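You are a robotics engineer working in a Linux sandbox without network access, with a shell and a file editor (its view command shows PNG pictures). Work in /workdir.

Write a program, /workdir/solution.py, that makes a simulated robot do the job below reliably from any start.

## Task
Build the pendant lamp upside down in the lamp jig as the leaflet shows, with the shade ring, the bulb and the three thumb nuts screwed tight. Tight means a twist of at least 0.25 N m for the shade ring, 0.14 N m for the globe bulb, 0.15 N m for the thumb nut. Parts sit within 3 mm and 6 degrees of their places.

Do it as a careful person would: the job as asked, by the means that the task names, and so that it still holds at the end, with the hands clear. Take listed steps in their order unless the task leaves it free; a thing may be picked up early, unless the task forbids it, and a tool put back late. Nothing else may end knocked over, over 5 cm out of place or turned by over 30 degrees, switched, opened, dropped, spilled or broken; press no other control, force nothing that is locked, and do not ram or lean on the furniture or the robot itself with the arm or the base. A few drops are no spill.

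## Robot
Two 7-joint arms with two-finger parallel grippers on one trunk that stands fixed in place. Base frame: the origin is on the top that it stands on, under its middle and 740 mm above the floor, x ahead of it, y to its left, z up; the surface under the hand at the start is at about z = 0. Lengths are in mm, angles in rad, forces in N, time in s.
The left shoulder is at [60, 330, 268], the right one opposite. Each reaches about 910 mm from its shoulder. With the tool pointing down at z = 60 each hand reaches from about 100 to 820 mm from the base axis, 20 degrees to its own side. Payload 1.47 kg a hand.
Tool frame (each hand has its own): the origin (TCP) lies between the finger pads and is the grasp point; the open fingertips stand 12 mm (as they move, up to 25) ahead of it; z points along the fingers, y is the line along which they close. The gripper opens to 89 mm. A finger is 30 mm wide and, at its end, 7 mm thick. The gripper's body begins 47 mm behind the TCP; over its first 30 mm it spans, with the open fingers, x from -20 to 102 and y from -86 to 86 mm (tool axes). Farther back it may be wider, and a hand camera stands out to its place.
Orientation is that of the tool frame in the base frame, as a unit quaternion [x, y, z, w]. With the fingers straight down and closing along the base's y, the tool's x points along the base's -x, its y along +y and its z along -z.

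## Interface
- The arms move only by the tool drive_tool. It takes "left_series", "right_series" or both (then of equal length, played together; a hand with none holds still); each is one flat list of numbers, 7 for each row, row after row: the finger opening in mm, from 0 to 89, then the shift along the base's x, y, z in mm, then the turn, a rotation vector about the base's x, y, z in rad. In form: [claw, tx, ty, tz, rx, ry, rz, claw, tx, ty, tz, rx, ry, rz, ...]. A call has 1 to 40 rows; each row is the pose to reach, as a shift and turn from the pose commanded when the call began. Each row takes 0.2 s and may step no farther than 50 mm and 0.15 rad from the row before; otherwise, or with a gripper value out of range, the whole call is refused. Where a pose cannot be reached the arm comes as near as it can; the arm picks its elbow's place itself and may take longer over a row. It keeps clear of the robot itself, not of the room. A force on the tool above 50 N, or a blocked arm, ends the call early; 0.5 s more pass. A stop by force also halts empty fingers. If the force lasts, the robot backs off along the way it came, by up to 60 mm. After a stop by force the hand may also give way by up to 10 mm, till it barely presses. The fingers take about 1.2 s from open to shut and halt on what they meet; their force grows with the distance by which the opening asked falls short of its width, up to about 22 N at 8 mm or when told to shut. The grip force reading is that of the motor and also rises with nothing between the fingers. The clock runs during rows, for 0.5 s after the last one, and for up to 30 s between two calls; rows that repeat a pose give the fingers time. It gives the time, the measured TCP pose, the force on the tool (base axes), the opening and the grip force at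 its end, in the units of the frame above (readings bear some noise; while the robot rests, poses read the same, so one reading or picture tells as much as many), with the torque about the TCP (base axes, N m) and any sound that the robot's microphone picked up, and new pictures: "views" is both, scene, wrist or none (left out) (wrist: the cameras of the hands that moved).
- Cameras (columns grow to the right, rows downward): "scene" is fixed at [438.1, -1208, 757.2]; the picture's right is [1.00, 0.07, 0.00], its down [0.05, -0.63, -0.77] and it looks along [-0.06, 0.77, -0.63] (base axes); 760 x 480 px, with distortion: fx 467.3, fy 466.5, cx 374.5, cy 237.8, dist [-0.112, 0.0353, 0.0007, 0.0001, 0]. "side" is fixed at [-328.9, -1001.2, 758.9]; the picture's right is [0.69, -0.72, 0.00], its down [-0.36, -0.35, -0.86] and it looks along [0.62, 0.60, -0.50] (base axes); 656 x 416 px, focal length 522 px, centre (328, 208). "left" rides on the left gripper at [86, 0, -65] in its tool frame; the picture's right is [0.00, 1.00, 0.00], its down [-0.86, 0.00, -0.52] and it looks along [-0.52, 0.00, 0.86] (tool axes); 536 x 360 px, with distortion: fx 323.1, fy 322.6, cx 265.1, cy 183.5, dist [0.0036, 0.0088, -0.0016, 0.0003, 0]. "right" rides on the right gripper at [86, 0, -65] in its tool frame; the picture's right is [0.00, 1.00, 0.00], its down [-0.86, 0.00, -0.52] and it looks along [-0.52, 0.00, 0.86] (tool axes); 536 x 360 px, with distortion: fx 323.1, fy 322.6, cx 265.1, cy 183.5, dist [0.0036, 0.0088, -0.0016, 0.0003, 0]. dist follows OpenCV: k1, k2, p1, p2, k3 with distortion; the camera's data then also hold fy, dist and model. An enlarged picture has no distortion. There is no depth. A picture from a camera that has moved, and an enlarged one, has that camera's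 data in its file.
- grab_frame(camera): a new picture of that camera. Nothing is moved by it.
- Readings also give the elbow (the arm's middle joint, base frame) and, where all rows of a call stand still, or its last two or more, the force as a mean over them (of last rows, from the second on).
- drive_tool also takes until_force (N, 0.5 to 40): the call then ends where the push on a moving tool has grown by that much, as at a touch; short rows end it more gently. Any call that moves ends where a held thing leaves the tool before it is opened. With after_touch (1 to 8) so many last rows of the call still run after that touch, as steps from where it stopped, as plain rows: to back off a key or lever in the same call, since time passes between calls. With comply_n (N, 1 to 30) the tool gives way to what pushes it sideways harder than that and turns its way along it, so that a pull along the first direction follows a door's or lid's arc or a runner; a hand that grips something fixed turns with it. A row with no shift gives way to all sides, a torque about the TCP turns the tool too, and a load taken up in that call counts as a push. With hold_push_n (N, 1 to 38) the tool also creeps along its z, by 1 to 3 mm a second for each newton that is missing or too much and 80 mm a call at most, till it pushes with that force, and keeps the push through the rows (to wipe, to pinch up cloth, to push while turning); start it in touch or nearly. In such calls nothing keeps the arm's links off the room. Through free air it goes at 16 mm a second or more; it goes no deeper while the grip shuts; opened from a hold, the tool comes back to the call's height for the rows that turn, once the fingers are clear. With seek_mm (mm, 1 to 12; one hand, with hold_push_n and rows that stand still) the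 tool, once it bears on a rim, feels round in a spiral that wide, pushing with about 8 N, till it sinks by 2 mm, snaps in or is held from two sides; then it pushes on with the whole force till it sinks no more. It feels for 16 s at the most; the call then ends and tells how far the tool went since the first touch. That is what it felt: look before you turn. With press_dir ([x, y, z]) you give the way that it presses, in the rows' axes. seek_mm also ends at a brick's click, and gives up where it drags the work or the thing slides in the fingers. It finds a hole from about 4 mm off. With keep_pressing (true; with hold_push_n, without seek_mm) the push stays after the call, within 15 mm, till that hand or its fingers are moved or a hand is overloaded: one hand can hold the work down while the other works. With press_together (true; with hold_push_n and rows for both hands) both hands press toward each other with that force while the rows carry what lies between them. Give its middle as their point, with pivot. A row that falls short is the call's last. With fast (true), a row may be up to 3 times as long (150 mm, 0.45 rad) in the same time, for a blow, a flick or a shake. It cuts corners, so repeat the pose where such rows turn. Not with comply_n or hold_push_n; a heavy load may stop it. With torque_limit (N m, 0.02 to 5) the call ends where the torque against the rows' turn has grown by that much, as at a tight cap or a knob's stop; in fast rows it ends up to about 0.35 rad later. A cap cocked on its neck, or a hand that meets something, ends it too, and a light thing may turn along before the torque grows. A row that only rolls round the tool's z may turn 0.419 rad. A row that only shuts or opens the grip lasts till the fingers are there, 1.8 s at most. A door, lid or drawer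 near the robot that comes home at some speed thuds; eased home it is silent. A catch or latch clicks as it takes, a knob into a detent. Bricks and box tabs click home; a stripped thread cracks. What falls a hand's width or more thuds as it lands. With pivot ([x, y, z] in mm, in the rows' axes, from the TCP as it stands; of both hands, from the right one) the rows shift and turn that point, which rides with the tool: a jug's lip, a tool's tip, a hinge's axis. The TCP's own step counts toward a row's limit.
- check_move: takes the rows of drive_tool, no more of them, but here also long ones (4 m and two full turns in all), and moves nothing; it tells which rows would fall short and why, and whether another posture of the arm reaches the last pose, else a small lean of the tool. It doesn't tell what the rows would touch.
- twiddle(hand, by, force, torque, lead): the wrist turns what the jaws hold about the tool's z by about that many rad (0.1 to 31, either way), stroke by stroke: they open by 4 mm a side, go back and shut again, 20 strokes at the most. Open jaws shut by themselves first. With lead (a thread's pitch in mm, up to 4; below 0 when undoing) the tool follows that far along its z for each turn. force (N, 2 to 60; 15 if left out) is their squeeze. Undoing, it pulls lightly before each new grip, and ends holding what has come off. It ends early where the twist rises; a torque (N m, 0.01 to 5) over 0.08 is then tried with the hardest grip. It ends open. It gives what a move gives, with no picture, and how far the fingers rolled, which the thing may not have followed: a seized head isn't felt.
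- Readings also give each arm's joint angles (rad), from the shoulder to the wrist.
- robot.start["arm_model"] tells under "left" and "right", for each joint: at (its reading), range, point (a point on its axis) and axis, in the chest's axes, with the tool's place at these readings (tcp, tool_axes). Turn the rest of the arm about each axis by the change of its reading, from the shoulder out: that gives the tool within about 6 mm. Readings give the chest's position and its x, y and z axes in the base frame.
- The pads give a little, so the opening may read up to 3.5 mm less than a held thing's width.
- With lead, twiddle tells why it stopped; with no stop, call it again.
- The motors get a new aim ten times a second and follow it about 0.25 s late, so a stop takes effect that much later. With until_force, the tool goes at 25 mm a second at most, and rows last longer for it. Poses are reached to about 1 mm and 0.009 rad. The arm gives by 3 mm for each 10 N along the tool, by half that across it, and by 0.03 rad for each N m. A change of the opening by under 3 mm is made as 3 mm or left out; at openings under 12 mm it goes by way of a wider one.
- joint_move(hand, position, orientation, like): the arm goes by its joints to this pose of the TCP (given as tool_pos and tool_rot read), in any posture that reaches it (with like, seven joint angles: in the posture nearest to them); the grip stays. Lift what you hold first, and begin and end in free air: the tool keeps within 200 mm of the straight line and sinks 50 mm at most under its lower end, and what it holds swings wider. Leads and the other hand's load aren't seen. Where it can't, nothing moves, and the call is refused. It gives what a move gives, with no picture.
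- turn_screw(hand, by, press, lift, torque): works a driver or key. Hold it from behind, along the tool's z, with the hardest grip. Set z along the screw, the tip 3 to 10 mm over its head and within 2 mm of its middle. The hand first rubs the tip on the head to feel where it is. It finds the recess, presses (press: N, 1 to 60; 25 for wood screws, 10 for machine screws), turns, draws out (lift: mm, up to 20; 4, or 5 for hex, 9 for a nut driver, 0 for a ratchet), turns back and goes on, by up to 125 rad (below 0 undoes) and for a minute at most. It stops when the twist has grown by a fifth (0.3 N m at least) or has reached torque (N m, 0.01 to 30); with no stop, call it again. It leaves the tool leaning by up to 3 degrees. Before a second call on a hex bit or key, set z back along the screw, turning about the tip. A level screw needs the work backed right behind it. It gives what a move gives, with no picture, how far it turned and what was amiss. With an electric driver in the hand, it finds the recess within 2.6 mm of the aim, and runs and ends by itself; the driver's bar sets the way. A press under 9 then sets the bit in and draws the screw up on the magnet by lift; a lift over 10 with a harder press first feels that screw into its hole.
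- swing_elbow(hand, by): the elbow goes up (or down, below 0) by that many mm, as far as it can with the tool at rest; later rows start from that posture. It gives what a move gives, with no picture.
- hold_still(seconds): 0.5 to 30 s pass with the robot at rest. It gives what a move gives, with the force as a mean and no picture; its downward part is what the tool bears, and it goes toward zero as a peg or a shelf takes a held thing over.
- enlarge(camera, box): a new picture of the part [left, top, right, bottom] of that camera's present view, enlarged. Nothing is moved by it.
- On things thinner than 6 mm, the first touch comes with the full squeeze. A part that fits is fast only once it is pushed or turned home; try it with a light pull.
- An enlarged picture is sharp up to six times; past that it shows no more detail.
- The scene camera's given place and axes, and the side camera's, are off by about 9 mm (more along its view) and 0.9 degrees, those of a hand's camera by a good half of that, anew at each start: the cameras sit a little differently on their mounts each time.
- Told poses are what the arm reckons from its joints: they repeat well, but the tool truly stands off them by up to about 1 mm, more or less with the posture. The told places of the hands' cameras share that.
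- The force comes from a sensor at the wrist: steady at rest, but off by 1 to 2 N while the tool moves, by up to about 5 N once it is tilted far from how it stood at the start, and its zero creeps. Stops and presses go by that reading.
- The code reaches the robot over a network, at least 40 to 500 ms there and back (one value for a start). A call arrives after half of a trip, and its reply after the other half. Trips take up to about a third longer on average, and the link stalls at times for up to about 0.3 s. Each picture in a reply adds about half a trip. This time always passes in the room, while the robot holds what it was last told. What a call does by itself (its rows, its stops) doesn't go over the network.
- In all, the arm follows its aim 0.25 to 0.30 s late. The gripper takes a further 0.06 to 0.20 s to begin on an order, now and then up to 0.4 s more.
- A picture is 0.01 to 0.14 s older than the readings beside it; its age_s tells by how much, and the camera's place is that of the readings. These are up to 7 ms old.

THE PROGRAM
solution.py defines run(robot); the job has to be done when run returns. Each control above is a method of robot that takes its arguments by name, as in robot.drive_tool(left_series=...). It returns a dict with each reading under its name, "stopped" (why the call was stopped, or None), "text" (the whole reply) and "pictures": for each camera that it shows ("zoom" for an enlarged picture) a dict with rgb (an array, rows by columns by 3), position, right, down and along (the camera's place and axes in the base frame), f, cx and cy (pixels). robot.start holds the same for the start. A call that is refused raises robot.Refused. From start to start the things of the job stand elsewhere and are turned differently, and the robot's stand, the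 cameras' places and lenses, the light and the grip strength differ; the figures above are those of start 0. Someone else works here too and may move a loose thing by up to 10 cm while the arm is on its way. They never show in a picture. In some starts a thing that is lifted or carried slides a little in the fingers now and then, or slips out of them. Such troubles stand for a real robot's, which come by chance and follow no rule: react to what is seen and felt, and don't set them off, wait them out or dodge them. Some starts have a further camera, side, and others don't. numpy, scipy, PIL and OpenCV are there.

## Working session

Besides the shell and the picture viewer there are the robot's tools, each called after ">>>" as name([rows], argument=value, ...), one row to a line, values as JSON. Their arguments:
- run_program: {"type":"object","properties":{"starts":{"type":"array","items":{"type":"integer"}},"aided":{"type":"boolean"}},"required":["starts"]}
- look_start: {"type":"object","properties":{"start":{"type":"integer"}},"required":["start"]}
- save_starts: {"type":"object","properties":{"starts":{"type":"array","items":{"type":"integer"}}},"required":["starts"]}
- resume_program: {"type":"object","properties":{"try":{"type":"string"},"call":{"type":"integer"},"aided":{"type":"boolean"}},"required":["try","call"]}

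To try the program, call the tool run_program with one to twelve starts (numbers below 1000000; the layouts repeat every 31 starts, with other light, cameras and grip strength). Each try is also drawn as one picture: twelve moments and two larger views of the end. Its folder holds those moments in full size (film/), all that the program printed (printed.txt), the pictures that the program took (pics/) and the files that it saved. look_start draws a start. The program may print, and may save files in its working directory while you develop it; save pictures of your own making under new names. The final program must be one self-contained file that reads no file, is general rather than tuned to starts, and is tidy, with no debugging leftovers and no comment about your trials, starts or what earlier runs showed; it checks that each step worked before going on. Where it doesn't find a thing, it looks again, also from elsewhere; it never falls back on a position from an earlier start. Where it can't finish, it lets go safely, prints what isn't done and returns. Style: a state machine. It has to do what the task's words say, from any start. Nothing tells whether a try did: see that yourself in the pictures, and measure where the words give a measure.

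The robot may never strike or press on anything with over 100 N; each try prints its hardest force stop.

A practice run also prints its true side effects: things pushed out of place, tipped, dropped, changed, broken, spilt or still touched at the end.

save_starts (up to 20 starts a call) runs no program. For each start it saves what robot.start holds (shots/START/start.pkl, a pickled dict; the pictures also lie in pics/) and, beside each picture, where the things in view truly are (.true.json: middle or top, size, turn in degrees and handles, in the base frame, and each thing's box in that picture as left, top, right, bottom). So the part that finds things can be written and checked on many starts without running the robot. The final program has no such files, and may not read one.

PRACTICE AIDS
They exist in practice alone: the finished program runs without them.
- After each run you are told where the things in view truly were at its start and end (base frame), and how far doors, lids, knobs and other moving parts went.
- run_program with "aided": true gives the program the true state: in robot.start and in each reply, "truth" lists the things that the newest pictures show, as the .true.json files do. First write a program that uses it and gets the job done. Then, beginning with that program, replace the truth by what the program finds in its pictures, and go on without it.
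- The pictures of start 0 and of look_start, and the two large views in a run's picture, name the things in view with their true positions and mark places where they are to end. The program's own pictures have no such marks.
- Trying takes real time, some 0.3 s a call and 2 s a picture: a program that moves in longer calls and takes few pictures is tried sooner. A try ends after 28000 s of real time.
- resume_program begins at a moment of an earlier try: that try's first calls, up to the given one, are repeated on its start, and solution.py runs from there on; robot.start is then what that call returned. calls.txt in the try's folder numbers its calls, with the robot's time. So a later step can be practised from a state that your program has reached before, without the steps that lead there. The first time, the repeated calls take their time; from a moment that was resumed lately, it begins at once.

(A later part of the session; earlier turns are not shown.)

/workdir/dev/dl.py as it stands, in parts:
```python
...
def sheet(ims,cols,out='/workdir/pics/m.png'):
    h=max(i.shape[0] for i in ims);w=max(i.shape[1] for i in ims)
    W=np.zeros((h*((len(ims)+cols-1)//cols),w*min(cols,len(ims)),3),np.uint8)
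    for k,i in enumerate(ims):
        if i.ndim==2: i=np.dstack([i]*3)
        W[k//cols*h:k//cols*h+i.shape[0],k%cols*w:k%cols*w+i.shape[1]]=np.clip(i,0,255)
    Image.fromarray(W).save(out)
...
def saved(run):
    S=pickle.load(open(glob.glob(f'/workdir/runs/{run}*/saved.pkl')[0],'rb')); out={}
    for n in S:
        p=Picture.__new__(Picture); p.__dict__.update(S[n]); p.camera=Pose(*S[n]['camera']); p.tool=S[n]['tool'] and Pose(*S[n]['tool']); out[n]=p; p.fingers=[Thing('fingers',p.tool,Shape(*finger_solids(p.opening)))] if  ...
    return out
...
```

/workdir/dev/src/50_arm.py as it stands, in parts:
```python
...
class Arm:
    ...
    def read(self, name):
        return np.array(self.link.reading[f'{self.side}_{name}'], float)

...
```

```bash
cd /workdir; cat dev/src/50_arm.py
```

```text
# ---------------------------------------------------------------------------
# One arm: readings, straight moves, planned travel
# ---------------------------------------------------------------------------

class Trouble(Exception):
    """A step did not work as planned; the bench has to be looked at again."""


class Slipped(Trouble):
    """What the hand held has left it."""


def log(*words):
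    print(*words)


class Bench:
    """What is known of the room and of the things in it."""

    def __init__(self):
        self.things = []
        self.left_wall, self.front_wall = 520.0, 700.0

    def all(self, kind):
        return [thing for thing in self.things if thing.kind == kind]

    def one(self, kind):
        return next(iter(self.all(kind)), None)

    def distance(self, points, ignore=()):
        """Distance to the nearest thing."""
        distance = np.full(points.shape[:-1], 200.0)
        for thing in self.things:
            near = np.linalg.norm(points - thing.middle, axis=-1) < thing.shape.extent + 130
            if thing not in ignore and near.any():
                distance[near] = np.minimum(distance[near], thing.distance(points[near]))
        return distance

    def wall_distance(self, points):
        return np.minimum(self.left_wall - points[..., 1], self.front_wall - points[..., 0])


def mast_distance(points):
    foot = np.hypot(np.maximum(np.hypot(points[..., 0], points[..., 1]) - 65, 0), np.maximum(points[..., 2] - 140, 0))
    return np.minimum(foot, np.hypot(points[..., 0] + 20, points[..., 1]) - 35)


def column_distance(points, shoulder):
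    return np.hypot(np.hypot(points[..., 0] - shoulder[0], points[..., 1] - shoulder[1]),
                    np.maximum(points[..., 2] - shoulder[2], 0)) - np.where(points[..., 2] > 160, 105, 70)


class Arm:
    def __init__(self, link, side, bench):
        self.link, self.side, self.bench = link, side, bench
        start = link.reading
        chest = Pose(start['chest position'], np.array(start['chest axes']).T)
        self.chain = Chain(start['arm_model'][side], chest)
        self.other = None
        self.mount = NOMINAL_MOUNT
        self.opening = min(89.0, self.gap)
        self.load = self.grasp = None
        self.parked = False

    def read(self, name):
        return np.array(self.link.reading[f'{self.side}_{name}'], float)

    pose = property(lambda self: Pose(self.read('tool_pos'), Rotation.from_quat(self.read('tool_rot')).as_matrix()))
    joints = property(lambda self: self.read('joint angles'))
    gap = property(lambda self: float(self.read('finger_gap')))
    force = property(lambda self: self.read('force'))
    moment = property(lambda self: self.read('moment'))

    # -- pictures

    def look(self, box=None):
        if box is None:
            data = self.link.call('grab_frame', camera=self.side)['pictures'][self.side]
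        else:
            data = self.link.call('enlarge', camera=self.side, box=[int(v) for v in box])['pictures']['zoom']
        return Picture(data, self.pose.p, self.mount, self.gap)

    # -- straight moves

    def play(self, rows, **options):
        """Plays rows of (opening, shift, turn vector); gives why the call was stopped, if it was."""
        series = [float(v) for opening, shift, spin in rows for v in (opening, *shift, *spin)]
        self.parked = False
        return self.link.call('drive_tool', **{self.side + '_series': series}, **options)['stopped']

    def shift(self, by, spin=(0, 0, 0), step=45.0, opening=None, rest=0, **options):
        self.opening = self.opening if opening is None else float(np.clip(opening, 0, 89))
        by, spin = np.array(by, float), np.array(spin, float)
        count = int(max(1, np.ceil(np.linalg.norm(by) / step), np.ceil(np.linalg.norm(spin) / 0.14)))
        calls = -(-count // (40 - rest))
        count = -(-count // calls)
        for _ in range(calls):
            shares = np.minimum(np.arange(1, count + rest + 1), count) / count / calls
            stopped = self.play([(self.opening, by * share, spin * share) for share in shares], **options)
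            if stopped:
                return stopped
        return None

    def drive(self, goal, **options):
        now = self.pose
        return self.shift(goal.p - now.p, turn_vector(goal.R @ now.R.T), **options)

    def set_opening(self, opening):
        self.shift((0, 0, 0), opening=opening, rest=1)
        return self.gap

    # -- clearance

    def hand_balls(self, opening=None):
        balls = hand_balls(self.gap if opening is None else opening)
        if self.load is not None:
            balls = np.vstack([balls, np.column_stack([self.grasp(self.load.shape.hull), np.zeros(len(self.load.shape.hull))])])
        return balls

    def bulk(self, q, balls):
        """Centres and radii of the balls of the links, and of the hand, in these postures."""
        place, frame, _, _ = self.chain.forward(q)
        return self.chain.link_balls(q), (balls[:, :3] @ frame.transpose(0, 2, 1) + place[:, None], balls[:, 3])

    def room(self, q, balls=None, ignore=(), mind_other=True):
        """Least clearances in these postures: of the hand from things, and of all else from all else."""
        (links, link_radii), (hand, hand_radii) = self.bulk(q, self.hand_balls() if balls is None else balls)
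        ignore = (*ignore, self.load)
        from_things = (self.bench.distance(hand, ignore) - hand_radii).min(1)
        big = hand_radii > 8
        centres, radii = np.hstack([links, hand[:, big]]), np.append(link_radii, hand_radii[big])
        free = np.minimum(self.bench.wall_distance(centres), mast_distance(centres))
        free = np.minimum(free, column_distance(centres, self.other.chain.shoulder))
        free[:, 7:] = np.minimum(free[:, 7:], column_distance(centres[:, 7:], self.chain.shoulder))
        free[:, :10] = np.minimum(free[:, :10], np.minimum(self.bench.distance(links, ignore), links[..., 2]))
        if mind_other:
            (far_links, far_link_radii), (far_hand, far_radii) = self.other.bulk(self.other.joints, self.other.hand_balls())
            far = np.vstack([far_links[0], far_hand[0][far_radii > 8]])
            apart = np.linalg.norm(centres[:, :, None] - far, axis=-1) - np.append(far_link_radii, far_radii[far_radii > 8])
            free = np.minimum(free, apart.min(2))
        return from_things, (free - radii).min(1)

    # -- planned travel

    def follow(self, q, goal):
        """The joints that a straight move from q to the goal would end in, or None."""
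        place, frame, _, _ = self.chain.forward(q)
        spin = turn_vector(goal.R @ frame[0].T)
        count = int(max(1, np.linalg.norm(goal.p - place[0]) / 50, np.linalg.norm(spin) / 0.2))
        q = np.atleast_2d(q)
        for share in np.arange(1, count + 1) / count:
            q, arrived = self.chain.solve(q, place[0] + (goal.p - place[0]) * share, turn(spin * share) @ frame[0],
                                          list(range(7)), rounds=8)
            if not arrived[0] or self.chain.slack(q).min() < -0.02 or q[0, 3] < 0.42:
                return None
        return q[0]

    def options(self, goals, costs=None, balls=None, ignore=(), mind_other=False):
        """(cost, goal, joints) for the goals in reach, best first; the goals differ only in their roll."""
        base = self.chain.postures(goals[0].p, goals[0].R)
        if not len(base):
            return []
        q = np.vstack([self.chain.rolled(base, goal.R) for goal in goals])
        index = np.repeat(np.arange(len(goals)), len(base))
        _, free = self.room(q, balls, ignore, mind_other)
        slack = self.chain.slack(q)
        cost = (0.5 * q[:, 2] ** 2 + 0.04 * np.abs(q - self.joints).sum(1) + np.maximum(0, 50 - free) / 20
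                + 6 * np.maximum(0, 0.45 - slack[:, 6]) + 6 * np.maximum(0, 0.25 - slack[:, :6].min(1))
                + 3 * np.maximum(0, 0.9 - q[:, 3]) + (0 if costs is None else np.asarray(costs)[index]))
        usable = (free > 0) & (slack.min(1) > 0.05) & (q[:, 3] > 0.45) & np.isfinite(cost)
        return [(cost[k], goals[index[k]], q[k]) for k in np.argsort(cost) if usable[k]]

    def swing_is_clear(self, start, end, ignore=()):
        shares = np.linspace(0, 1, int(4 + np.abs(end - start).max() / 0.1))[:, None]
        from_things, free = self.room(start + (end - start) * shares, ignore=ignore)
        lowest = self.bulk(start + (end - start) * shares, self.hand_balls())[1][0][..., 2].min()
        return min(from_things.min(), lowest) > 15 and free.min() > min(10, free[0] - 3, free[-1] - 3)

    def route(self, goal, q):
        """The lowest way to the goal: straight up, over by the joints, straight down."""
        now = self.pose
        for by_way_of in (None, self.home()):
            for height in np.arange(min(now.p[2], goal.p[2]), 420, 30):
                up, over = (pose.shifted(Z * max(0, height - pose.p[2])) for pose in (now, goal))
                stops = [self.follow(self.joints, up), self.follow(q, over)]
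                if stops[0] is None or stops[1] is None:
                    break
                stops[1:1] = [] if by_way_of is None else [by_way_of]
                if all(self.swing_is_clear(a, b) for a, b in zip(stops, stops[1:])):
                    return up, stops[1:], over
        return None

    def home(self):
        bearing = -0.35 * np.sign(self.chain.shoulder[1])
        place = self.chain.shoulder * (1, 1, 0) + 400 * heading(bearing) + 370 * Z
        q = self.chain.postures(place, DOWN)
        return q[np.abs(q[:, 2]).argmin()]

    def travel(self, goal, q):
        """Brings the tool to the goal, in the posture q; False if there is no clear way."""
        route = self.route(goal, q)
        if route is None:
            return False
        up, stops, over = route
        if up.p[2] > self.pose.p[2] + 2:
            self.expect(self.drive(up))
        for stop in stops:
            place, frame, _, _ = self.chain.forward(stop)
            pose = over if stop is stops[-1] else Pose(place[0], frame[0])
            try:
                self.parked = False
                self.expect(self.link.call(
                    'joint_move', hand=self.side, position=pose.p.tolist(), like=stop.tolist(),
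                    orientation=Rotation.from_matrix(pose.R).as_quat().tolist())['stopped'])
            except self.link.Refused as refusal:
                log('refused', refusal)
                return False
        if over.p[2] > goal.p[2] + 2:
            self.expect(self.drive(goal))
        return np.linalg.norm(self.pose.p - goal.p) < 6

    def expect(self, stopped):
        """Raises unless a free move ran to its end."""
        if stopped:
            raise Trouble(stopped)

    def go(self, goals, costs=None, then=(), **kw):
        """Travels to the best of the goals from which the shifts in 'then' can be driven too."""
        tried = 0
        for _, goal, q in self.options(goals, costs, **kw)[:40]:
            if all(self.follow(q, goal.shifted(by)) is not None for by in then):
                if self.travel(goal, q):
                    return goal
                tried += 1
                if tried > 5:
                    break
        raise Trouble(f'the {self.side} hand finds no way to {goals[0].p.round()}')

    def park(self):
        if not self.parked:
            outward = np.sign(self.chain.shoulder[1])
            place = self.chain.shoulder * (1, 1, 0) + 430 * heading(0.1 if outward > 0 else -1.0) + 370 * Z
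            self.go([tool_down(place, yaw) for yaw in YAWS])
            self.parked = True


YAWS = np.radians(np.arange(0, 360, 15))


class Link:
    """The robot, with its newest readings."""

    def __init__(self, robot):
        self.robot, self.Refused = robot, robot.Refused
        self.reading = dict(robot.start)

    def call(self, control, **arguments):
        reply = getattr(self.robot, control)(**arguments)
        if 'time' in reply and 'left_tool_pos' in reply:
            self.reading = reply
        return reply
```

```bash
cd /workdir; cat dev/rig.py dev/x.py dev/e8.py dev/e9.py dev/mk.sh dev/fake.py dev/dry.py dev/dl.py dev/fing.py
```

```text
# ---- development rig
import pickle
from PIL import Image
np.set_printoptions(precision=2, suppress=True, linewidth=200)
LOGF = open('log.txt', 'w')
def log(*w):
    print(*w, file=LOGF, flush=True)
_call = Link.call
def _logged(self, control, **a):
    r = _call(self, control, **a)
    self.n = getattr(self, 'n', 0) + 1
    if 'left_tool_pos' in r:
        hs = [a['hand']] if 'hand' in a else [h for h in ('left', 'right') if h + '_series' in a] or ['left', 'right']
        extra = ' / '.join(l for l in r['text'].split('\n') if not l.startswith(('left_', 'right_', 'chest', 'time', 'stops so far', 'hardest')) and 'joints allow' not in l)
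        for h in hs:
            log(f"  #{self.n} {r['time']} {control[:5]} {h[0]} p{r[h+'_tool_pos']} F{r[h+'_force']} M{r[h+'_moment']} g{r[h+'_finger_gap']}/{r[h+'_gripper_force']}".replace(', ', ','), {k: v for k, v in a.items() if not k.endswith('series') and k not in ('hand', 'position', 'orientation', 'like')} or '', extra)
    return r
Link.call = _logged
NAMES = {'lamp socket': 'socket', 'neck sleeve': 'sleeve', 'brass collar': 'collar', 'dome shade': 'shade', 'heat washer': 'washer', 'wire guard': 'guard', 'shade ring': 'ring', 'globe bulb': 'bulb', 'thumb nut': 'nut', 'socket block': 'block', 'washer rest': 'rest', 'lamp leaflet': 'leaflet'}
def true_thing(t):
    k = NAMES[t['name']]; c = np.array(t['centre']); yaw = np.radians(t['yaw'])
    if k == 'leaflet':
        return Thing(k, upright(c * (1, 1, 0) - 96.5 * heading(yaw + np.pi / 2), yaw + np.pi / 2))
    if k in ('shade', 'guard'):
        yaw += np.pi / 2; c = c - heading(yaw) * (10 if k == 'guard' else 0); c[2] = t['size'][2] / 2 if c[2] < 50 else c[2]
    if t['tilt'] > 20:
        Rm = turn(Z * (yaw + np.pi)) @ turn(Y * np.radians(t['tilt']))
        return Thing(k, Pose(c - Rm[:, 2] * t['size'][2] / 2, Rm))
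    return Thing(k, upright(c - Z * t['size'][2] / 2, yaw))
def setup(robot, truth=None):
    link = Link(robot); bench = Bench()
    if 'arm_model' not in link.reading: link.reading['arm_model'] = ARM_MODEL
    L, R = Arm(link, 'left', bench), Arm(link, 'right', bench); L.other, R.other = R, L
    bench.things = [true_thing(t) for t in (truth or robot.start['truth'])]
    bench.front_wall = bench.one('leaflet').pose.p[0] + 205
    bench.left_wall = max(520, bench.one('shade').pose.p[1] + 200)
    return link, bench, L, R
def true_now(link, *kinds):
    r = link.call('grab_frame', camera='scene')
    for t in r['truth']:
        if NAMES.get(t['name']) in kinds: log('   TRUE', t['name'], t['centre'], 'yaw', t['yaw'], 'tilt', t['tilt'])
SAVED = {}
def keep(name, pic):
    SAVED[name] = dict({k: v for k, v in pic.__dict__.items() if k not in ('tones', 'fingers', 'colours')}, camera=(pic.camera.p, pic.camera.R), tool=pic.tool and (pic.tool.p, pic.tool.R))
    Image.fromarray(pic.rgb).save(name + '.png'); pickle.dump(SAVED, open('saved.pkl', 'wb'))
def zoom_on(arm, point, size):
    cam = arm.pose * arm.mount; v = cam.inverse()(point)
    u, w = 265.1 + 323.1 * v[0] / v[2], 183.5 + 323.1 * v[1] / v[2]
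    hh = np.clip(size * 323 / v[2] / 2, 30, 180); hw = hh * 536 / 360
    u = np.clip(u, hw, 536 - hw); w = np.clip(w, hh, 360 - hh)
    return arm.look([u - hw, w - hh, u + hw, w + hh])
def mount_of(c): return Pose(NOMINAL_MOUNT.p + c[:3], turn(np.array(c[3:6]) / 1000) @ NOMINAL_MOUNT.R)
CAL0 = {'left': [1.563, -1.376, -2.663, -4.465, 5.147, -1.43], 'right': [2.917, 1.294, -11.692, -4.087, -4.354, 1.089]}
J=np.array([405,-129.7,0])
def begin(robot,state=None):
    global link,bench,L,R
    st=pickle.load(open('/workdir/shots/0/start.pkl','rb'))
    robot.start['arm_model']=st['arm_model']
    link=Link(robot); bench=Bench()
    L,R=Arm(link,'left',bench),Arm(link,'right',bench); L.other,R.other=R,L
    if state: bench.things=[Thing(k,Pose(p,Rm)) for k,p,Rm in pickle.load(open(state,'rb'))]
    else: bench.things=[true_thing(t) for t in robot.start['truth']]+[Thing('jig',upright(J,np.pi/2))]
    bench.front_wall=770
    for a in(L,R): a.mount=mount_of(CAL0[a.side])
def save(name): log('STATE',name,'after call',link.n); pickle.dump([(t.kind,t.pose.p,t.pose.R) for t in bench.things],open(name+'.pkl','wb'))
def pick(a,t,tipz,w,yaws=YAWS,at=None,extra=16):
    log('PICK',t.kind); a.other.park()
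    c=t.pose.p if at is None else np.array(at)
    p=np.r_[c[:2],tipz+tip_reach(w)]
    balls=hand_balls(w+extra); costs=[]
    for y in yaws:
        d=(bench.distance(tool_down(p,y)(balls[:,:3]),(t,bench.one('rest')) if t.kind=='washer' else (t,))-balls[:,3]).min(); costs.append(max(0,15-d)/3 if d>1 else np.inf)
    goal=a.go([tool_down(p+Z*90,y) for y in yaws],costs,then=[-Z*90])
    a.drive(goal.shifted(-Z*80),opening=w+extra); a.drive(goal.shifted(-Z*90),rest=1)
    a.set_opening(max(0,w-9)); a.load=t; a.grasp=a.pose.inverse()*t.pose
    a.shift(Z*60,rest=3)
def over(a,p,down,yaws=YAWS):
    g=a.grasp.inverse(); goal=a.go([upright(p+Z*20,y)*g for y in yaws],then=[-Z*(down+20)])
    a.drive(goal.shifted(-Z*20),rest=1); a.drive(goal.shifted(-Z*20)); return goal
def release(a,w,up=70):
    a.load.pose=a.pose*a.grasp; log('   believed',a.load.pose.p); a.load=None; a.set_opening(w+14); a.shift(Z*up)
def move(a,t,tip,w,to):
    pick(a,t,tip,w); over(a,np.r_[to,10],12,[t.pose.yaw]); a.shift(-Z*13,step=3,until_force=3); release(a,w)
def tells(*kinds):
    r=link.call('grab_frame',camera='scene')
    for t in r['truth']:
        if NAMES.get(t['name']) in kinds: log('   TRUE',t['name'],t['centre'],'yaw',t['yaw'],'tilt',t['tilt'])
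    return r['truth']
ST='/workdir/runs/016_start0/stack.pkl'
def slant(sh,a,al,deep,flip):
    out=heading(a); z=-out*np.sin(al)-Z*np.cos(al); x=np.cross(Z,out)*flip
    return Pose(sh.pose.p+109*out+78.5*Z+deep*z,np.c_[x,np.cross(z,x),z])
def run(robot):
    begin(robot,ST); sh=bench.one('shade'); sh.pose=upright((530,261,0),np.radians(-40)); R.parked=True
    b=bench.one('bulb'); ax=b.pose.axis; yw=np.arctan2(ax[1],ax[0]); R.set_opening(62); pick(R,b,9,46,[yw,yw+np.pi],at=b.pose((0,0,GLOBE)))
    R.go([R.pose.shifted(np.array([70,-150,0]))]); R.shift(-Z*50); R.shift(-Z*13,step=3,until_force=3); release(R,46); R.park()
    g=slant(sh,sh.pose.yaw-np.pi/3,np.radians(44),11,1)
    L.set_opening(44); L.go([g.shifted(-60*g.axis)]); L.drive(g,step=15,until_force=4); L.set_opening(0)
    L.load=sh; L.grasp=L.pose.inverse()*sh.pose
    L.shift(Z*120,step=20,rest=3)
    gi=L.grasp.inverse(); best=min((o for y in YAWS for o in L.options([upright(J+Z*150,y)*gi])[:1]),key=lambda o:o[0])[1]
    L.go([best]); yaw=(L.pose*L.grasp).yaw
    for h in(135,123):
        p=L.look(); keep(f'shade{h}',p); sh.pose=p.tool*L.grasp
        sh.pose,q,n=fit(sh,[p],Freedom(Pose(p.tool.p),(2,2,2),(.04,.04,.03))); L.grasp=p.tool.inverse()*sh.pose; log('FIT',sh.pose((0,0,47)),sh.pose.axis,q,n); tells('shade')
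        goal=upright(J+Z*h,yaw)*L.grasp.inverse(); L.drive(goal,step=10,rest=2); L.drive(goal,rest=1)
    z0=L.pose.p[2]; L.shift(-Z*33,step=3,until_force=2.5); tells('shade','socket')
    if z0-L.pose.p[2]<15: return
    L.set_opening(44); sh.pose=upright(J+Z*95,yaw); L.load=None; L.shift(-60*L.pose.axis,step=20); tells('shade','socket'); save('shade_on')
    L.set_opening(66); pick(L,bench.one('washer'),0.8,56,extra=10)
    over(L,J+Z*123,26); L.shift(-Z*29,step=3,until_force=3); release(L,52,110)
    pick(L,bench.one('ring'),3,56); over(L,J+Z*123,26); L.shift(-Z*25,step=2,until_force=4); tells('washer','ring','shade')
    for k in range(3):
        r=link.call('twiddle',hand='left',by=30,force=20,torque=0.38,lead=3)
        if r['stopped'] or 'twist' in r['text']: break
    L.load.pose=upright(J+Z*101); L.load=None; L.shift(Z*110); keep('ring_on',L.look()); tells('ring','shade','washer'); save('ring_on')
    ax=b.pose.axis; yw=np.arctan2(ax[1],ax[0]); R.set_opening(42); pick(R,b,3,26,[yw],at=b.pose((0,0,9))); keep('bulb_held',R.look())
    b.pose=R.pose*R.grasp; H=np.array([330,0,340]); zr=np.array([0,-np.sin(.96),-np.cos(.96)])
    gv=tool_down((0,0,0),np.pi/2); gv=gv.turned(swing((gv*R.grasp).axis,-zr)); gv=gv.shifted(H-(gv*R.grasp)((0,0,GLOBE)))
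    R.go([gv]); b.pose=R.pose*R.grasp; c=b.pose((0,0,GLOBE)); zr=-b.pose.axis; xr=unit(np.cross(zr,X)); xr*=-np.sign(xr[2])
    rv=Pose(c-zr*(tip_reach(46)-12),np.c_[xr,np.cross(zr,xr),zr]); L.set_opening(66); L.go([rv.shifted(-zr*90)]); keep('bulb_meet',L.look()); tells('bulb'); log('believed',b.middle)
    L.drive(rv,step=15,until_force=3); L.set_opening(37); R.set_opening(50); L.load=b; R.load=None; L.grasp=L.pose.inverse()*b.pose
    R.shift(-50*R.pose.axis); R.park(); over(L,J+Z*140,50); keep('bulb_over',L.look()); tells('bulb'); save('bulb_over')
    L.shift(-Z*50,step=3,until_force=3); tells('bulb')
    for k in range(3):
        r=link.call('twiddle',hand='left',by=30,force=15,torque=0.21,lead=3); tells('bulb')
        if r['stopped'] or 'twist' in r['text']: break
    b.pose=L.pose*L.grasp; L.load=None; L.shift(Z*100); keep('bulb_on',L.look()); L.park(); save('bulb_on')
def slant(sh,a,al,deep,flip):
    out=heading(a); z=-out*np.sin(al)-Z*np.cos(al); x=np.cross(Z,out)*flip
    return Pose(sh.pose.p+109*out+78.5*Z+deep*z,np.c_[x,np.cross(z,x),z])
def run(robot):
    link,bench,L,R=setup(robot); sh=bench.one('shade'); L.set_opening(44); R.park()
    def see():
        p=link.call('grab_frame',camera='left')['truth']; return [t for t in p if t['name']=='dome shade'][0]
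    t=[t for t in robot.start['truth'] if t['name']=='dome shade'][0]; home=np.array(t['centre'])*(1,1,0); pick=None
    for al,deep,step in [(44,11,20),(44,11,8),(48,9,20),(48,9,8),(41,14,20),(52,8,20),(44,11,20),(48,12,20)]:
        sh.pose=upright(np.array(t['centre'])*(1,1,0),np.radians(t['yaw']+90))
        gs=[slant(sh,sh.pose.yaw+np.radians(60+120*k),np.radians(al),deep,f) for k in range(3) for f in(1,-1)]
        g=min([(o[0],g) for g in gs for o in L.options([g.shifted(-60*g.axis)])[:1]],key=lambda o:o[0])[1]
        pre=g.shifted(-50*g.axis)
        if np.linalg.norm(turn_vector(pre.R@L.pose.R.T))>0.5: L.go([pre])
        else: L.drive(pre)
        L.drive(g,step=15); L.drive(g); L.set_opening(0); p0=L.pose; c0=np.array(t['centre']); g0=L.gap
        lost=L.shift(Z*80,step=step,rest=2); g1=L.gap
        lost2=lost or L.shift((0,-60,0),rest=2) or L.shift((0,60,0),rest=2); t2=see(); d2=np.array(t2['centre'])-c0-(L.pose.p-p0.p)
        log('RESULT',al,deep,step,'gaps',g0,g1,L.gap,L.read('gripper_force'),'d',d2.round(),t2['tilt'],bool(lost),bool(lost2))
        L.shift(-Z*(L.pose.p[2]-p0.p[2]-(0 if lost2 else -4)),step=8,until_force=6)
        L.set_opening(44); L.shift(-50*L.pose.axis,step=15,rest=5); t=see()
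        if t['tilt']>2: return
#!/bin/bash
# mk.sh experiment.py : library + rig + experiment -> solution.py
cd /workdir/dev; cat $(ls src/*.py | grep -v '/9') rig.py $@ > ../solution.py; python3 -m py_compile ../solution.py
# kinematic stand-in for the robot (planning checks only)
class FakeRefused(Exception): pass
class Fake:
    Refused=FakeRefused
    def __init__(s,start):
        s.start=pickle.load(open(f'/workdir/shots/{start}/start.pkl','rb')); s.r=dict(s.start)
        chest=Pose(s.r['chest position'],np.array(s.r['chest axes']).T)
        s.ch={h:Chain(s.r['arm_model'][h],chest) for h in('left','right')}; s.q={h:np.array(s.r[h+'_joint angles']) for h in s.ch}; s.t=0; s.watch=None
        for h in s.ch: s.put(h,s.q[h])
    def put(s,h,q):
        s.q[h]=q; p,R,_,_=s.ch[h].forward(q)
        s.r[h+'_tool_pos']=p[0].round(1).tolist(); s.r[h+'_tool_rot']=Rotation.from_matrix(R[0]).as_quat().tolist(); s.r[h+'_joint angles']=q.tolist()
    def reply(s,dt): s.t+=dt; return dict(s.r,time=round(s.t,1),stopped=None,text='')
    def joint_move(s,hand,position,orientation,like):
        q,ok=s.ch[hand].solve(np.array([like]),np.array(position),Rotation.from_quat(orientation).as_matrix(),list(range(7)))
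        if not ok[0]: raise FakeRefused('ik')
        dt=np.abs(q[0]-s.q[hand]).max()/0.8+0.7; s.put(hand,q[0]); return s.reply(dt)
    def drive_tool(s,left_series=None,right_series=None,**kw):
        for h,ser in(('left',left_series),('right',right_series)):
            if ser is None: continue
            p,R,_,_=s.ch[h].forward(s.q[h]); rows=np.reshape(ser,(-1,7))
            for row in rows:
                q,ok=s.ch[h].solve(s.q[h][None],p[0]+row[1:4],turn(row[4:])@R[0],list(range(7)))
                if not ok[0]: print('FAKE: falls short',h,p[0]+row[1:4])
                s.put(h,q[0]); s.r[h+'_finger_gap']=min(row[0],88.8)
        return s.reply(0.2*len(rows)+0.5)
    def twiddle(s,**kw): return s.reply(5)
import sys
exec(open('/workdir/dev/dl.py').read()); exec(open('/workdir/dev/fake.py').read())
os.chdir('/tmp'); exec(open('/workdir/solution.py').read())
def keep(*a): pass
def tells(*a): return [dict(name="dome shade",centre=[405,-130,170],tilt=0)]
class _P: pass
def _look(a,*k):
    p=_P(); p.tool=a.pose; return p
Arm.look=_look
fit=lambda t,*a,**k:(t.pose,1,1)
f=Fake(0); f.start['truth']=truth(0); run(f); print('dry ok',f.t)
import pickle,time,json,glob,sys,os
from PIL import Image
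for _f in sorted(glob.glob('/workdir/dev/src/*.py')): exec(compile(open(_f).read(),_f,'exec'))
np.set_printoptions(precision=2,suppress=True,linewidth=200)
def mount_of(c): return Pose(NOMINAL_MOUNT.p+c[:3],turn(c[3:6])@NOMINAL_MOUNT.R)
CAL=pickle.load(open('/workdir/dev/cal007.pkl','rb'))
def loadpic(png,mount=None):
    d=json.load(open(png[:-4]+'.json')); d['rgb']=np.array(Image.open(png).convert('RGB'))
    if mount is None: return Picture(d)
    told=Picture(d).camera
    return Picture(d,(told*NOMINAL_MOUNT.inverse()).p,mount,88.8)
def ortho(pic,c,half,cell):
    g=np.arange(-half,half+1e-6,cell); P=np.stack(np.broadcast_arrays(c[0]-g[:,None],c[1]-g[None,:],c[2]),-1)
    return sample(pic.rgb,pic.project(P))
def sheet(ims,cols,out='/workdir/pics/m.png'):
    h=max(i.shape[0] for i in ims);w=max(i.shape[1] for i in ims)
    W=np.zeros((h*((len(ims)+cols-1)//cols),w*min(cols,len(ims)),3),np.uint8)
    for k,i in enumerate(ims):
        if i.ndim==2: i=np.dstack([i]*3)
        W[k//cols*h:k//cols*h+i.shape[0],k%cols*w:k%cols*w+i.shape[1]]=np.clip(i,0,255)
    Image.fromarray(W).save(out)
def truth(s):
    th={}
    for f in glob.glob(f'/workdir/shots/{s}/pics/*.true.json'):
        for t in json.load(open(f))['things']: th[t['name'],tuple(t['centre'])]=t
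    return list(th.values())
def saved(run):
    S=pickle.load(open(glob.glob(f'/workdir/runs/{run}*/saved.pkl')[0],'rb')); out={}
    for n in S:
        p=Picture.__new__(Picture); p.__dict__.update(S[n]); p.camera=Pose(*S[n]['camera']); p.tool=S[n]['tool'] and Pose(*S[n]['tool']); out[n]=p; p.fingers=[Thing('fingers',p.tool,Shape(*finger_solids(p.opening)))] if p.tool else []; p.__dict__.pop('tones',None)
    return out
def overlay(pic,pts,k=2,box=None,col=(0,255,0),im=None):
    if im is None: im=cv2.resize(pic.rgb,None,fx=k,fy=k,interpolation=cv2.INTER_CUBIC)
    for u,v in (pic.project(pts)+0.5)*k-0.5:
        if 0<=u<im.shape[1] and 0<=v<im.shape[0]: cv2.circle(im,(int(round(u)),int(round(v))),1 if k>2 else 0,col,-1)
    return im
def show(pic,things,others=(),k=3,gain=1.3,crop=True,pad=12):
    im=cv2.resize(np.clip(pic.rgb*float(gain),0,255).astype(np.uint8),None,fx=k,fy=k,interpolation=cv2.INTER_CUBIC); al=[]
    for t in things:
        e,_=t.shape.edges(t.pose.inverse()(pic.camera.p)); e=t.pose(e); e=e[pic.sees(e,[*things,*others])]; al.append(e); overlay(pic,e,k,im=im)
    al=np.vstack(al)
    if crop and len(al):
        uv=pic.project(al); a=np.maximum(uv.min(0)-pad,0).astype(int); b=(uv.max(0)+pad).astype(int); im=im[a[1]*k:b[1]*k,a[0]*k:b[0]*k]
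    return im[::-1,::-1]
import pickle,numpy as np,cv2
from ba import *
from PIL import Image
cal=pickle.load(open('cal007.pkl','rb'))
D=[]
for s in (0,1,2,3,7,12):
    log,st=pickle.load(open(f'../runs/007_start{s}/log.pkl','rb'))
    for h in('left','right'):
        if (s,h)==(2,'right'): continue
        L=[l for l in log if l[0]==h]
        D.append(dict(s=s,h=h,img=np.mean([l[2]['rgb'].astype(np.float32).mean(2) for l in L],0),pic=L[0][2],cal=cal[s,h,'cam'],gap=np.mean([l[3][h+'_finger_gap'] for l in L])))
def proj(pic,c,X):
    v=(X-NOM_P-c[:3])@(Rot.from_rotvec(c[3:6]).as_matrix()@NOM_R)
    K=np.array([[pic['f'],0,pic['cx']],[0,pic['fy'],pic['cy']],[0,0,1]])
    return cv2.projectPoints(v,np.zeros(3),np.zeros(3),K,pic['dist'])[0][:,0]
def back(d,uv,axis,val):
    n=np.r_[norm_pts(d['pic'],[uv])[0],1];r=Rot.from_rotvec(d['cal'][3:]).as_matrix()@NOM_R@n;c=NOM_P+d['cal'][:3]
    return c+r*(val-c[axis])/r[axis]
d=D[1]
for nm,p,ax,v in (('tipL',(460,102),0,16),('tipR',(528,102),0,16),('B',(372,245),0,16),('C0',(355,255),0,13),('C1',(190,520),0,13),('D0',(550,120),1,-44.4),('D1',(604,315),1,-44.4),('E1',(508,598),1,-44.4)):
    print(nm,back(d,(p[0]/4-0.375,210+p[1]/4-0.375),ax,v))
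def lines(m,gap):
    g=gap/2;out=[]
    for s in(1,-1):
        for a,b,n,o in (((m[0],g+2.8,m[1]),(m[0],g+6.3,m[1]),5,(0,0,1)),((m[0],g+m[2],m[1]-2),(m[0],g+m[2],m[1]-13),14,(0,1,0)),
            ((m[3],g+m[4],-9),(m[3],g+m[4],-26),28,(0,1,0)),((12,g+m[7],m[5]),(-11,g+m[7],m[5]),20,(0,0,1)),((m[6],g+m[7],6),(m[6],g+m[7],-18),28,(-1,0,0))):
            a,b,o=[np.array(x,float)*[1,s,1] for x in(a,b,o)]
            t=np.linspace(0,1,n)[:,None];out.append(np.c_[a+(b-a)*t,np.tile((b-a)/np.linalg.norm(b-a),(n,1)),np.tile(o,(n,1))])
    return np.vstack(out)
def measure(d,c,m,reach):
    Ln=lines(m,d['gap']);uv=proj(d['pic'],c,Ln[:,:3]);t=proj(d['pic'],c,Ln[:,:3]+Ln[:,3:6]*0.1)-uv;o=proj(d['pic'],c,Ln[:,:3]+Ln[:,6:]*0.1)-uv
    n=t[:,::-1]*[1,-1];n/=np.linalg.norm(n,axis=1,keepdims=True);n*=np.sign((n*o).sum(1))[:,None]
    ss=np.arange(-reach,reach+.01,0.25);P=(uv[:,None]+ss[None,:,None]*n[:,None]).astype(np.float32)
    im=cv2.GaussianBlur(d['img'],(0,0),0.7)
    pr=cv2.remap(im,P[...,0],P[...,1],cv2.INTER_CUBIC,borderMode=cv2.BORDER_REPLICATE);gr=np.gradient(pr,axis=1)
    k=np.clip(gr.argmax(1),1,len(ss)-2);i=np.arange(len(k));a,b,e=gr[i,k-1],gr[i,k],gr[i,k+1]
    off=ss[k]+0.25*np.clip((a-e)/(2*(a-2*b+e)-1e-9),-1,1)
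    ok=(uv[:,1]<356)&(b>1)
    return uv+off[:,None]*n,n,ok
m=np.array([16,12,7,13,10,11,-15,0.]);C=[np.r_[d['cal'],0] for d in D]
for reach in(8,4,3,3):
    M=[measure(d,c,m,reach) for d,c in zip(D,C)]
    def res(x):
        out=[]
        for k,(d,(uv,n,ok)) in enumerate(zip(D,M)):
            c=x[8+7*k:15+7*k];r=((proj(d['pic'],c,lines(x[:8],d['gap'])[:,:3])-uv)*n).sum(1)+c[6]
            out+=[r[ok]/0.2,(c[:6]-d['cal'])/[.3,.3,.7,.0007,.0007,.0014],[c[6]/0.3]]
        return np.concatenate(out+[[x[7]/0.3]])
    r=least_squares(res,np.r_[m,np.ravel(C)],loss='soft_l1',x_scale=np.r_[np.ones(8),np.tile([1,1,1,.003,.003,.003,1],len(D))]);m=r.x[:8];C=list(r.x[8:].reshape(-1,7))
    print(m,np.median(abs(r.fun))*0.2)
for d,c,(uv,n,ok) in zip(D,C,M):
    r=least_squares(lambda c:np.r_[(((proj(d['pic'],c,lines(m,d['gap'])[:,:3])-uv)*n).sum(1)+c[6])[ok]/0.2,c[6]/0.3,c[:6]/[5,5,5,.008,.008,.008]],c,loss='soft_l1',x_scale=[1,1,1,.003,.003,.003,1])
    print(d['s'],d['h'],(r.x[:6]-d['cal'])*[1,1,1,1e3,1e3,1e3],r.x[6].round(2),np.sqrt(np.diag(np.linalg.inv(r.jac.T@r.jac)))*[1,1,1,1e3,1e3,1e3,1])
d=D[1];im=cv2.cvtColor(cv2.resize(d['img'],None,fx=3,fy=3),cv2.COLOR_GRAY2RGB)*1.5
for u in proj(d['pic'],C[1],lines(m,d['gap'])[:,:3]): cv2.circle(im,tuple((u*3+1).round().astype(int)),1,(255,0,0))
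Image.fromarray(np.clip(im[600:],0,255).astype(np.uint8)).save('../pics/m.png')
```

```bash
cd /workdir; ls runs; ls runs/016_start0; tail -30 runs/016_start0/calls.txt; ls shots/0 shots/0/pics; python3 -c "
import json
t=json.load(open('shots/0/pics/000_scene.true.json'))
print(json.dumps(t)[:2500])"; nproc; free -g
```

```text
003_start0
004_start10
005_start0
006_start0
006_start4
006_start9
007_start0
007_start1
007_start12
007_start2
007_start3
007_start7
008_start0
009_start0
010_start0
011_start0
012_start0
013_start0
014_start0
015_start0
016_start0
017_start0
018_start0
019_start0
020_start0
021_start0
022_start0
022_start2
022_start3
022_start7
calls.txt
film
film.png
log.txt
pics
printed.txt
solution.py
stack.pkl
70 101.0 s drive_tool
71 101.9 s drive_tool
72 105.7 s drive_tool
73 107.2 s drive_tool
74 108.2 s drive_tool
75 110.6 s joint_move
76 116.7 s joint_move
77 117.7 s drive_tool
78 118.7 s drive_tool
79 119.6 s drive_tool
80 121.7 s drive_tool
81 122.9 s drive_tool
82 124.3 s drive_tool
83 125.8 s drive_tool
84 127.2 s drive_tool
85 128.3 s drive_tool
86 129.6 s joint_move
87 130.6 s drive_tool
88 131.6 s drive_tool
89 133.6 s drive_tool
90 135.2 s drive_tool
91 136.1 s drive_tool
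92 137.8 s joint_move
93 138.8 s drive_tool
94 139.7 s drive_tool
95 142.3 s drive_tool
96 144.0 s drive_tool
97 145.1 s drive_tool
98 145.2 s grab_frame
99 146.7 s drive_tool
shots/0:
pics
start.pkl

shots/0/pics:
000_left.json
000_left.png
000_left.true.json
000_right.json
000_right.png
000_right.true.json
000_scene.json
000_scene.png
000_scene.true.json
000_side.json
000_side.png
000_side.true.json
{"time_s": 0.0, "things": [{"name": "lamp socket", "centre": [387.0, -407.0, 51.0], "size": [48.0, 48.0, 102.0], "yaw": -43.0, "tilt": 0, "foot_top_z": [0.0, 102.0], "box": [369, 230, 391, 270]}, {"name": "neck sleeve", "centre": [492.0, -92.0, 16.0], "size": [54.0, 54.0, 32.0], "yaw": -145.0, "tilt": 0, "foot_top_z": [0.0, 32.0], "box": [415, 179, 435, 199]}, {"name": "brass collar", "centre": [132.0, -182.0, 6.0], "size": [58.0, 58.0, 12.0], "yaw": -63.0, "tilt": 0, "foot_top_z": [0.0, 12.0], "box": [282, 197, 304, 212]}, {"name": "dome shade", "centre": [530.0, 261.0, 47.0], "size": [240.0, 236.0, 94.0], "yaw": -130.0, "tilt": 0, "foot_top_z": [0.0, 94.0], "box": [402, 101, 474, 143]}, {"name": "heat washer", "centre": [384.0, -11.0, 17.0], "size": [56.0, 56.0, 4.0], "yaw": -72.0, "tilt": 0, "foot_top_z": [15.0, 19.0], "box": [379, 167, 398, 177]}, {"name": "wire guard", "centre": [572.0, -631.0, 34.0], "size": [212.0, 221.0, 70.0], "yaw": 39.0, "tilt": 0, "foot_top_z": [-1.0, 69.0], "box": [417, 312, 529, 406]}, {"name": "shade ring", "centre": [241.0, 95.0, 7.0], "size": [56.0, 56.0, 14.0], "yaw": -123.0, "tilt": 0, "foot_top_z": [0.0, 14.0], "box": [337, 148, 354, 161]}, {"name": "globe bulb", "centre": [311.0, -187.0, 20.0], "size": [46.0, 46.0, 84.0], "yaw": 36.0, "tilt": 79, "foot_top_z": [-11.0, 50.0], "box": [343, 196, 372, 215]}, {"name": "thumb nut", "centre":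 [345.0, -131.0, 8.0], "size": [22.0, 22.0, 16.0], "yaw": 23.0, "tilt": 0, "foot_top_z": [0.0, 16.0], "box": [368, 192, 376, 201]}, {"name": "thumb nut", "centre": [319.0, -385.0, 8.0], "size": [22.0, 22.0, 16.0], "yaw": 21.0, "tilt": 0, "foot_top_z": [0.0, 16.0], "box": [347, 252, 357, 262]}, {"name": "thumb nut", "centre": [483.0, -176.0, 8.0], "size": [22.0, 22.0, 16.0], "yaw": 51.0, "tilt": 0, "foot_top_z": [0.0, 16.0], "box": [417, 204, 426, 212]}, {"name": "socket block", "centre": [485.0, -310.0, 19.0], "size": [150.0, 70.0, 38.0], "yaw": -90.0, "tilt": 0, "foot_top_z": [0.0, 38.0], "box": [407, 212, 438, 265]}, {"name": "washer rest", "centre": [384.0, -11.0, 8.0], "size": [75.0, 75.0, 15.0], "yaw": -72.0, "tilt": 0, "foot_top_z": [0.0, 15.0], "box": [374, 167, 403, 185]}, {"name": "lamp leaflet", "centre": [663.0, -188.0, 133.0], "size": [420.0, 193.0, 265.0], "yaw": -87.0, "tilt": 0, "foot_top_z": [0.0, 265.0], "box": [445, 92, 554, 273]}]}
2
               total        used        free      shared  buff/cache   available
Mem:               3           0           3           0           0           3
Swap:              0           0           0
```

View /workdir/start0/pics/000_scene.png

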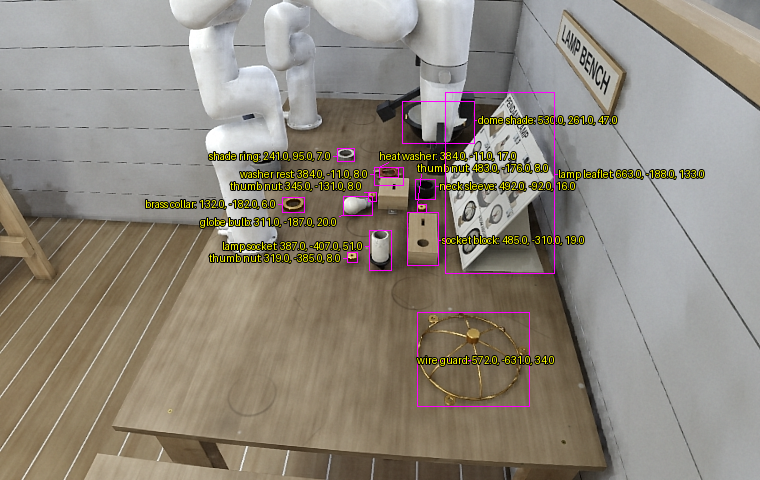

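```bash
cd /workdir; cat runs/021_start0/log.txt | cut -c1-220 | tail -22; sed -i 's/np.radians(44),11,1)/np.radians(42),13.5,1)/; s/L.drive(g,step=15,until_force=4); L.set_opening(0)/L.drive(g,step=15); L.drive(g); L.set_opening(0)/' dev/e8.py; dev/mk.sh x.py e8.py
```

```text
  #77 271.2 joint l p[329.9,81.4,397.5] F[-0.8,0.8,0.1] M[-0.05,-0.07,0.13] g65.9/0.1  
   TRUE globe bulb [332.0, -15.0, 323.0] yaw -89.0 tilt 55
believed [330.04 -13.59 330.09]
  #80 275.7 drive l p[329.8,8.9,344.2] F[-0.7,0.5,0.3] M[0.0,-0.06,0.13] g65.9/0.0 {'until_force': 3} 
  #81 277.8 drive l p[330.6,9.6,345.4] F[1.8,0.5,0.8] M[-0.03,-0.2,0.12] g45.9/21.7  
  #82 279.4 drive r p[330.9,-45.4,318.2] F[0.0,0.5,-0.2] M[-0.09,0.03,0.01] g50.0/0.0  
  #83 280.5 drive r p[331.2,-65.9,363.2] F[-0.1,0.0,-0.1] M[-0.02,0.02,0.02] g50.0/0.0  
  #84 283.1 joint r p[291.8,-692.6,370.3] F[0.8,0.2,-0.1] M[-0.03,0.11,0.0] g50.0/0.0  
  #85 285.4 joint l p[406.3,-129.5,231.4] F[-0.5,0.7,-0.1] M[-0.1,-0.06,0.03] g45.9/21.5  
  #86 286.4 drive l p[406.2,-127.9,211.3] F[-0.7,0.7,0.3] M[-0.1,-0.09,0.03] g45.9/21.6  
  #87 287.2 drive l p[405.9,-129.2,211.8] F[-0.3,0.5,0.0] M[-0.09,-0.05,0.03] g45.9/21.2  
   TRUE globe bulb [411.0, -126.0, 178.0] yaw -150.0 tilt 0
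STATE bulb_over after call 89
  #90 290.1 drive l p[405.8,-128.2,189.2] F[-0.9,0.0,0.7] M[-0.06,-0.07,0.03] g45.9/21.5 {'until_force': 3} stopped in row 10 (left hand): the force on the tool changed by as much as was asked; the commanded pose now lie
   TRUE globe bulb [411.0, -126.0, 156.0] yaw -150.0 tilt 0
  #92 358.2 twidd l p[405.3,-129.2,180.4] F[-0.9,-0.1,-0.2] M[0.02,-0.12,0.03] g68.1/0.1 {'by': 30, 'force': 15, 'torque': 0.21, 'lead': 3} fingers rolled: 20.42 / strokes: 7
   TRUE globe bulb [405.0, -129.0, 139.0] yaw 119.0 tilt 0
  #94 384.5 twidd l p[405.5,-129.3,179.6] F[-1.1,-0.2,0.0] M[0.04,-0.16,0.03] g68.1/0.0 {'by': 30, 'force': 15, 'torque': 0.21, 'lead': 3} fingers rolled: 2.304 / strokes: 3 / stopped: the twist at the wrist rose to the 
   TRUE globe bulb [406.0, -129.0, 137.0] yaw -63.0 tilt 0
  #96 385.8 drive l p[405.2,-129.3,279.4] F[-1.2,-0.4,-0.7] M[0.07,-0.17,0.03] g36.6/0.2  
  #98 387.8 joint l p[487.3,374.0,370.5] F[-1.0,0.3,-0.3] M[-0.04,-0.14,0.03] g36.6/0.2  
STATE bulb_on after call 98
```

>>> resume_program(try="016_start0", call=99, aided=true)

```text
start 0: the program ran to its end; ended at 187 s after 30 calls; force stops 0; side effects: pd shade is still touched; picture: runs/023_start0/film.png
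truly, at the start (base frame, mm): lamp socket middle [387.0, -407.0, 51.0], turned -43.0 degrees; neck sleeve middle [492.0, -92.0, 16.0], turned -145.0 degrees; brass collar middle [132.0, -182.0, 6.0], turned -63.0 degrees; dome shade middle [530.0, 261.0, 47.0], turned -130.0 degrees; heat washer middle [384.0, -11.0, 17.0], turned -72.0 degrees; wire guard middle [572.0, -631.0, 34.0], turned 39.0 degrees; shade ring middle [241.0, 95.0, 7.0], turned -123.0 degrees; globe bulb middle [311.0, -187.0, 20.0], turned 36.0 degrees; thumb nut middle [345.0, -131.0, 8.0], turned 23.0 degrees; thumb nut middle [319.0, -385.0, 8.0], turned 21.0 degrees; thumb nut middle [483.0, -176.0, 8.0], turned 51.0 degrees; socket block middle [485.0, -310.0, 19.0], turned -90.0 degrees; washer rest middle [384.0, -11.0, 8.0], turned -72.0 degrees; lamp leaflet middle [663.0, -188.0, 133.0], turned -87.0 degrees
truly, at the end (base frame, mm): lamp socket middle [405.0, -129.0, 66.0], turned -91.0 degrees; neck sleeve middle [405.0, -128.0, 67.0], turned -150.0 degrees; brass collar middle [405.0, -130.0, 89.0], turned -42.0 degrees; dome shade middle [406.0, -130.0, 162.0], turned 149.0 degrees; heat washer middle [331.0, 89.0, 2.0], turned -73.0 degrees; wire guard middle [572.0, -631.0, 34.0], turned 39.0 degrees; shade ring middle [241.0, 95.0, 7.0], turned -123.0 degrees; globe bulb middle [412.0, -453.0, 20.0], turned 36.0 degrees; thumb nut middle [301.0, -570.0, 8.0], turned 23.0 degrees; thumb nut middle [319.0, -385.0, 8.0], turned 21.0 degrees; thumb nut middle [231.0, -530.0, 8.0], turned 53.0 degrees; washer rest middle [384.0, -12.0, 8.0], turned -72.0 degrees; socket block middle [485.0, -310.0, 19.0], turned -90.0 degrees; lamp leaflet middle [663.0, -188.0, 133.0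], turned -87.0 degrees
```

```bash
cd /workdir; cat runs/023_start0/log.txt | cut -c1-260 | tail -22; ls runs/023_start0
```

```text
   believed [ 444.97 -429.     12.45]
  #11 164.0 drive r p[396.8,-463.8,31.2] F[0.0,-0.7,0.1] M[0.09,0.0,0.0] g59.6/0.0  
  #12 165.0 drive r p[395.8,-463.1,101.3] F[-0.1,-0.4,-0.3] M[0.07,-0.02,-0.01] g59.6/0.1  
  #13 166.8 joint r p[291.5,-691.6,370.0] F[-0.2,-0.6,-0.1] M[0.08,-0.01,0.0] g59.6/0.0  
  #14 168.6 drive l p[488.0,373.3,370.0] F[-0.4,0.5,0.3] M[-0.08,-0.07,0.02] g43.7/0.0  
  #15 171.0 joint l p[505.6,123.1,112.3] F[-0.9,0.7,0.1] M[-0.08,-0.1,-0.11] g43.7/0.0  
  #16 172.4 drive l p[513.1,162.5,69.5] F[-0.5,0.7,0.5] M[-0.12,-0.07,-0.08] g44.0/0.1  
  #17 173.2 drive l p[511.9,162.5,68.1] F[-0.7,0.9,0.4] M[-0.14,-0.08,-0.1] g43.7/0.0  
  #18 175.9 drive l p[512.1,162.7,68.6] F[-0.8,0.8,0.3] M[-0.41,-0.05,-0.1] g16.3/21.5  
  #19 178.3 drive l p[511.8,162.9,188.7] F[-0.7,0.8,-3.4] M[-0.34,-0.03,-0.09] g16.3/21.7  
  #20 180.1 joint l p[304.9,-129.4,219.2] F[-0.8,0.7,-2.5] M[-0.11,0.24,-0.08] g16.3/22.2  
FIT [ 406.66 -129.29  200.41] [-0.05 -0.01  1.  ] 0.5704329013824463 109
   TRUE dome shade [406.0, -129.0, 203.0] yaw 150.0 tilt 4
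  #23 181.9 drive l p[304.7,-129.0,206.5] F[-0.5,0.7,-2.5] M[-0.08,0.27,-0.05] g16.3/21.7  
  #24 182.9 drive l p[304.1,-130.2,205.9] F[-0.6,0.8,-2.6] M[-0.1,0.24,-0.06] g16.3/21.3  
FIT [ 404.4  -131.17  181.21] [0.01 0.   1.  ] 0.5300325751304626 110
   TRUE dome shade [404.0, -131.0, 183.0] yaw 149.0 tilt 0
  #27 184.7 drive l p[304.0,-128.8,193.9] F[-0.8,0.4,-3.0] M[-0.05,0.2,-0.03] g16.3/22.3  
  #28 185.7 drive l p[305.4,-128.9,193.9] F[-0.4,0.3,-2.7] M[-0.04,0.26,-0.02] g16.3/22.2  
  #29 187.3 drive l p[305.3,-128.9,184.5] F[-1.1,0.8,-2.6] M[-0.07,0.24,-0.05] g16.3/21.8 {'until_force': 2.5} stopped in row 5 (left hand): the force on the tool changed by as much as was asked; the commanded pose now lies on the row's line, as far along as t
   TRUE lamp socket [405.0, -129.0, 66.0] yaw -91.0 tilt 0
   TRUE dome shade [406.0, -130.0, 162.0] yaw 149.0 tilt 0
calls.txt
film
film.png
log.txt
pics
printed.txt
saved.pkl
shade123.png
shade135.png
solution.py
```

```bash
cd /workdir; python3 - <<'E'
exec(open('dev/dl.py').read())
S=saved('023')
ims=[cv2.resize(np.clip(S[k].rgb*1.5,0,255).astype(np.uint8),None,fx=1.6,fy=1.6) for k in S]
sheet(ims,2)
E
tail -4 runs/023_start0/calls.txt
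```

```text
126 184.7 s drive_tool
127 185.7 s drive_tool
128 187.3 s drive_tool
129 187.4 s grab_frame
```

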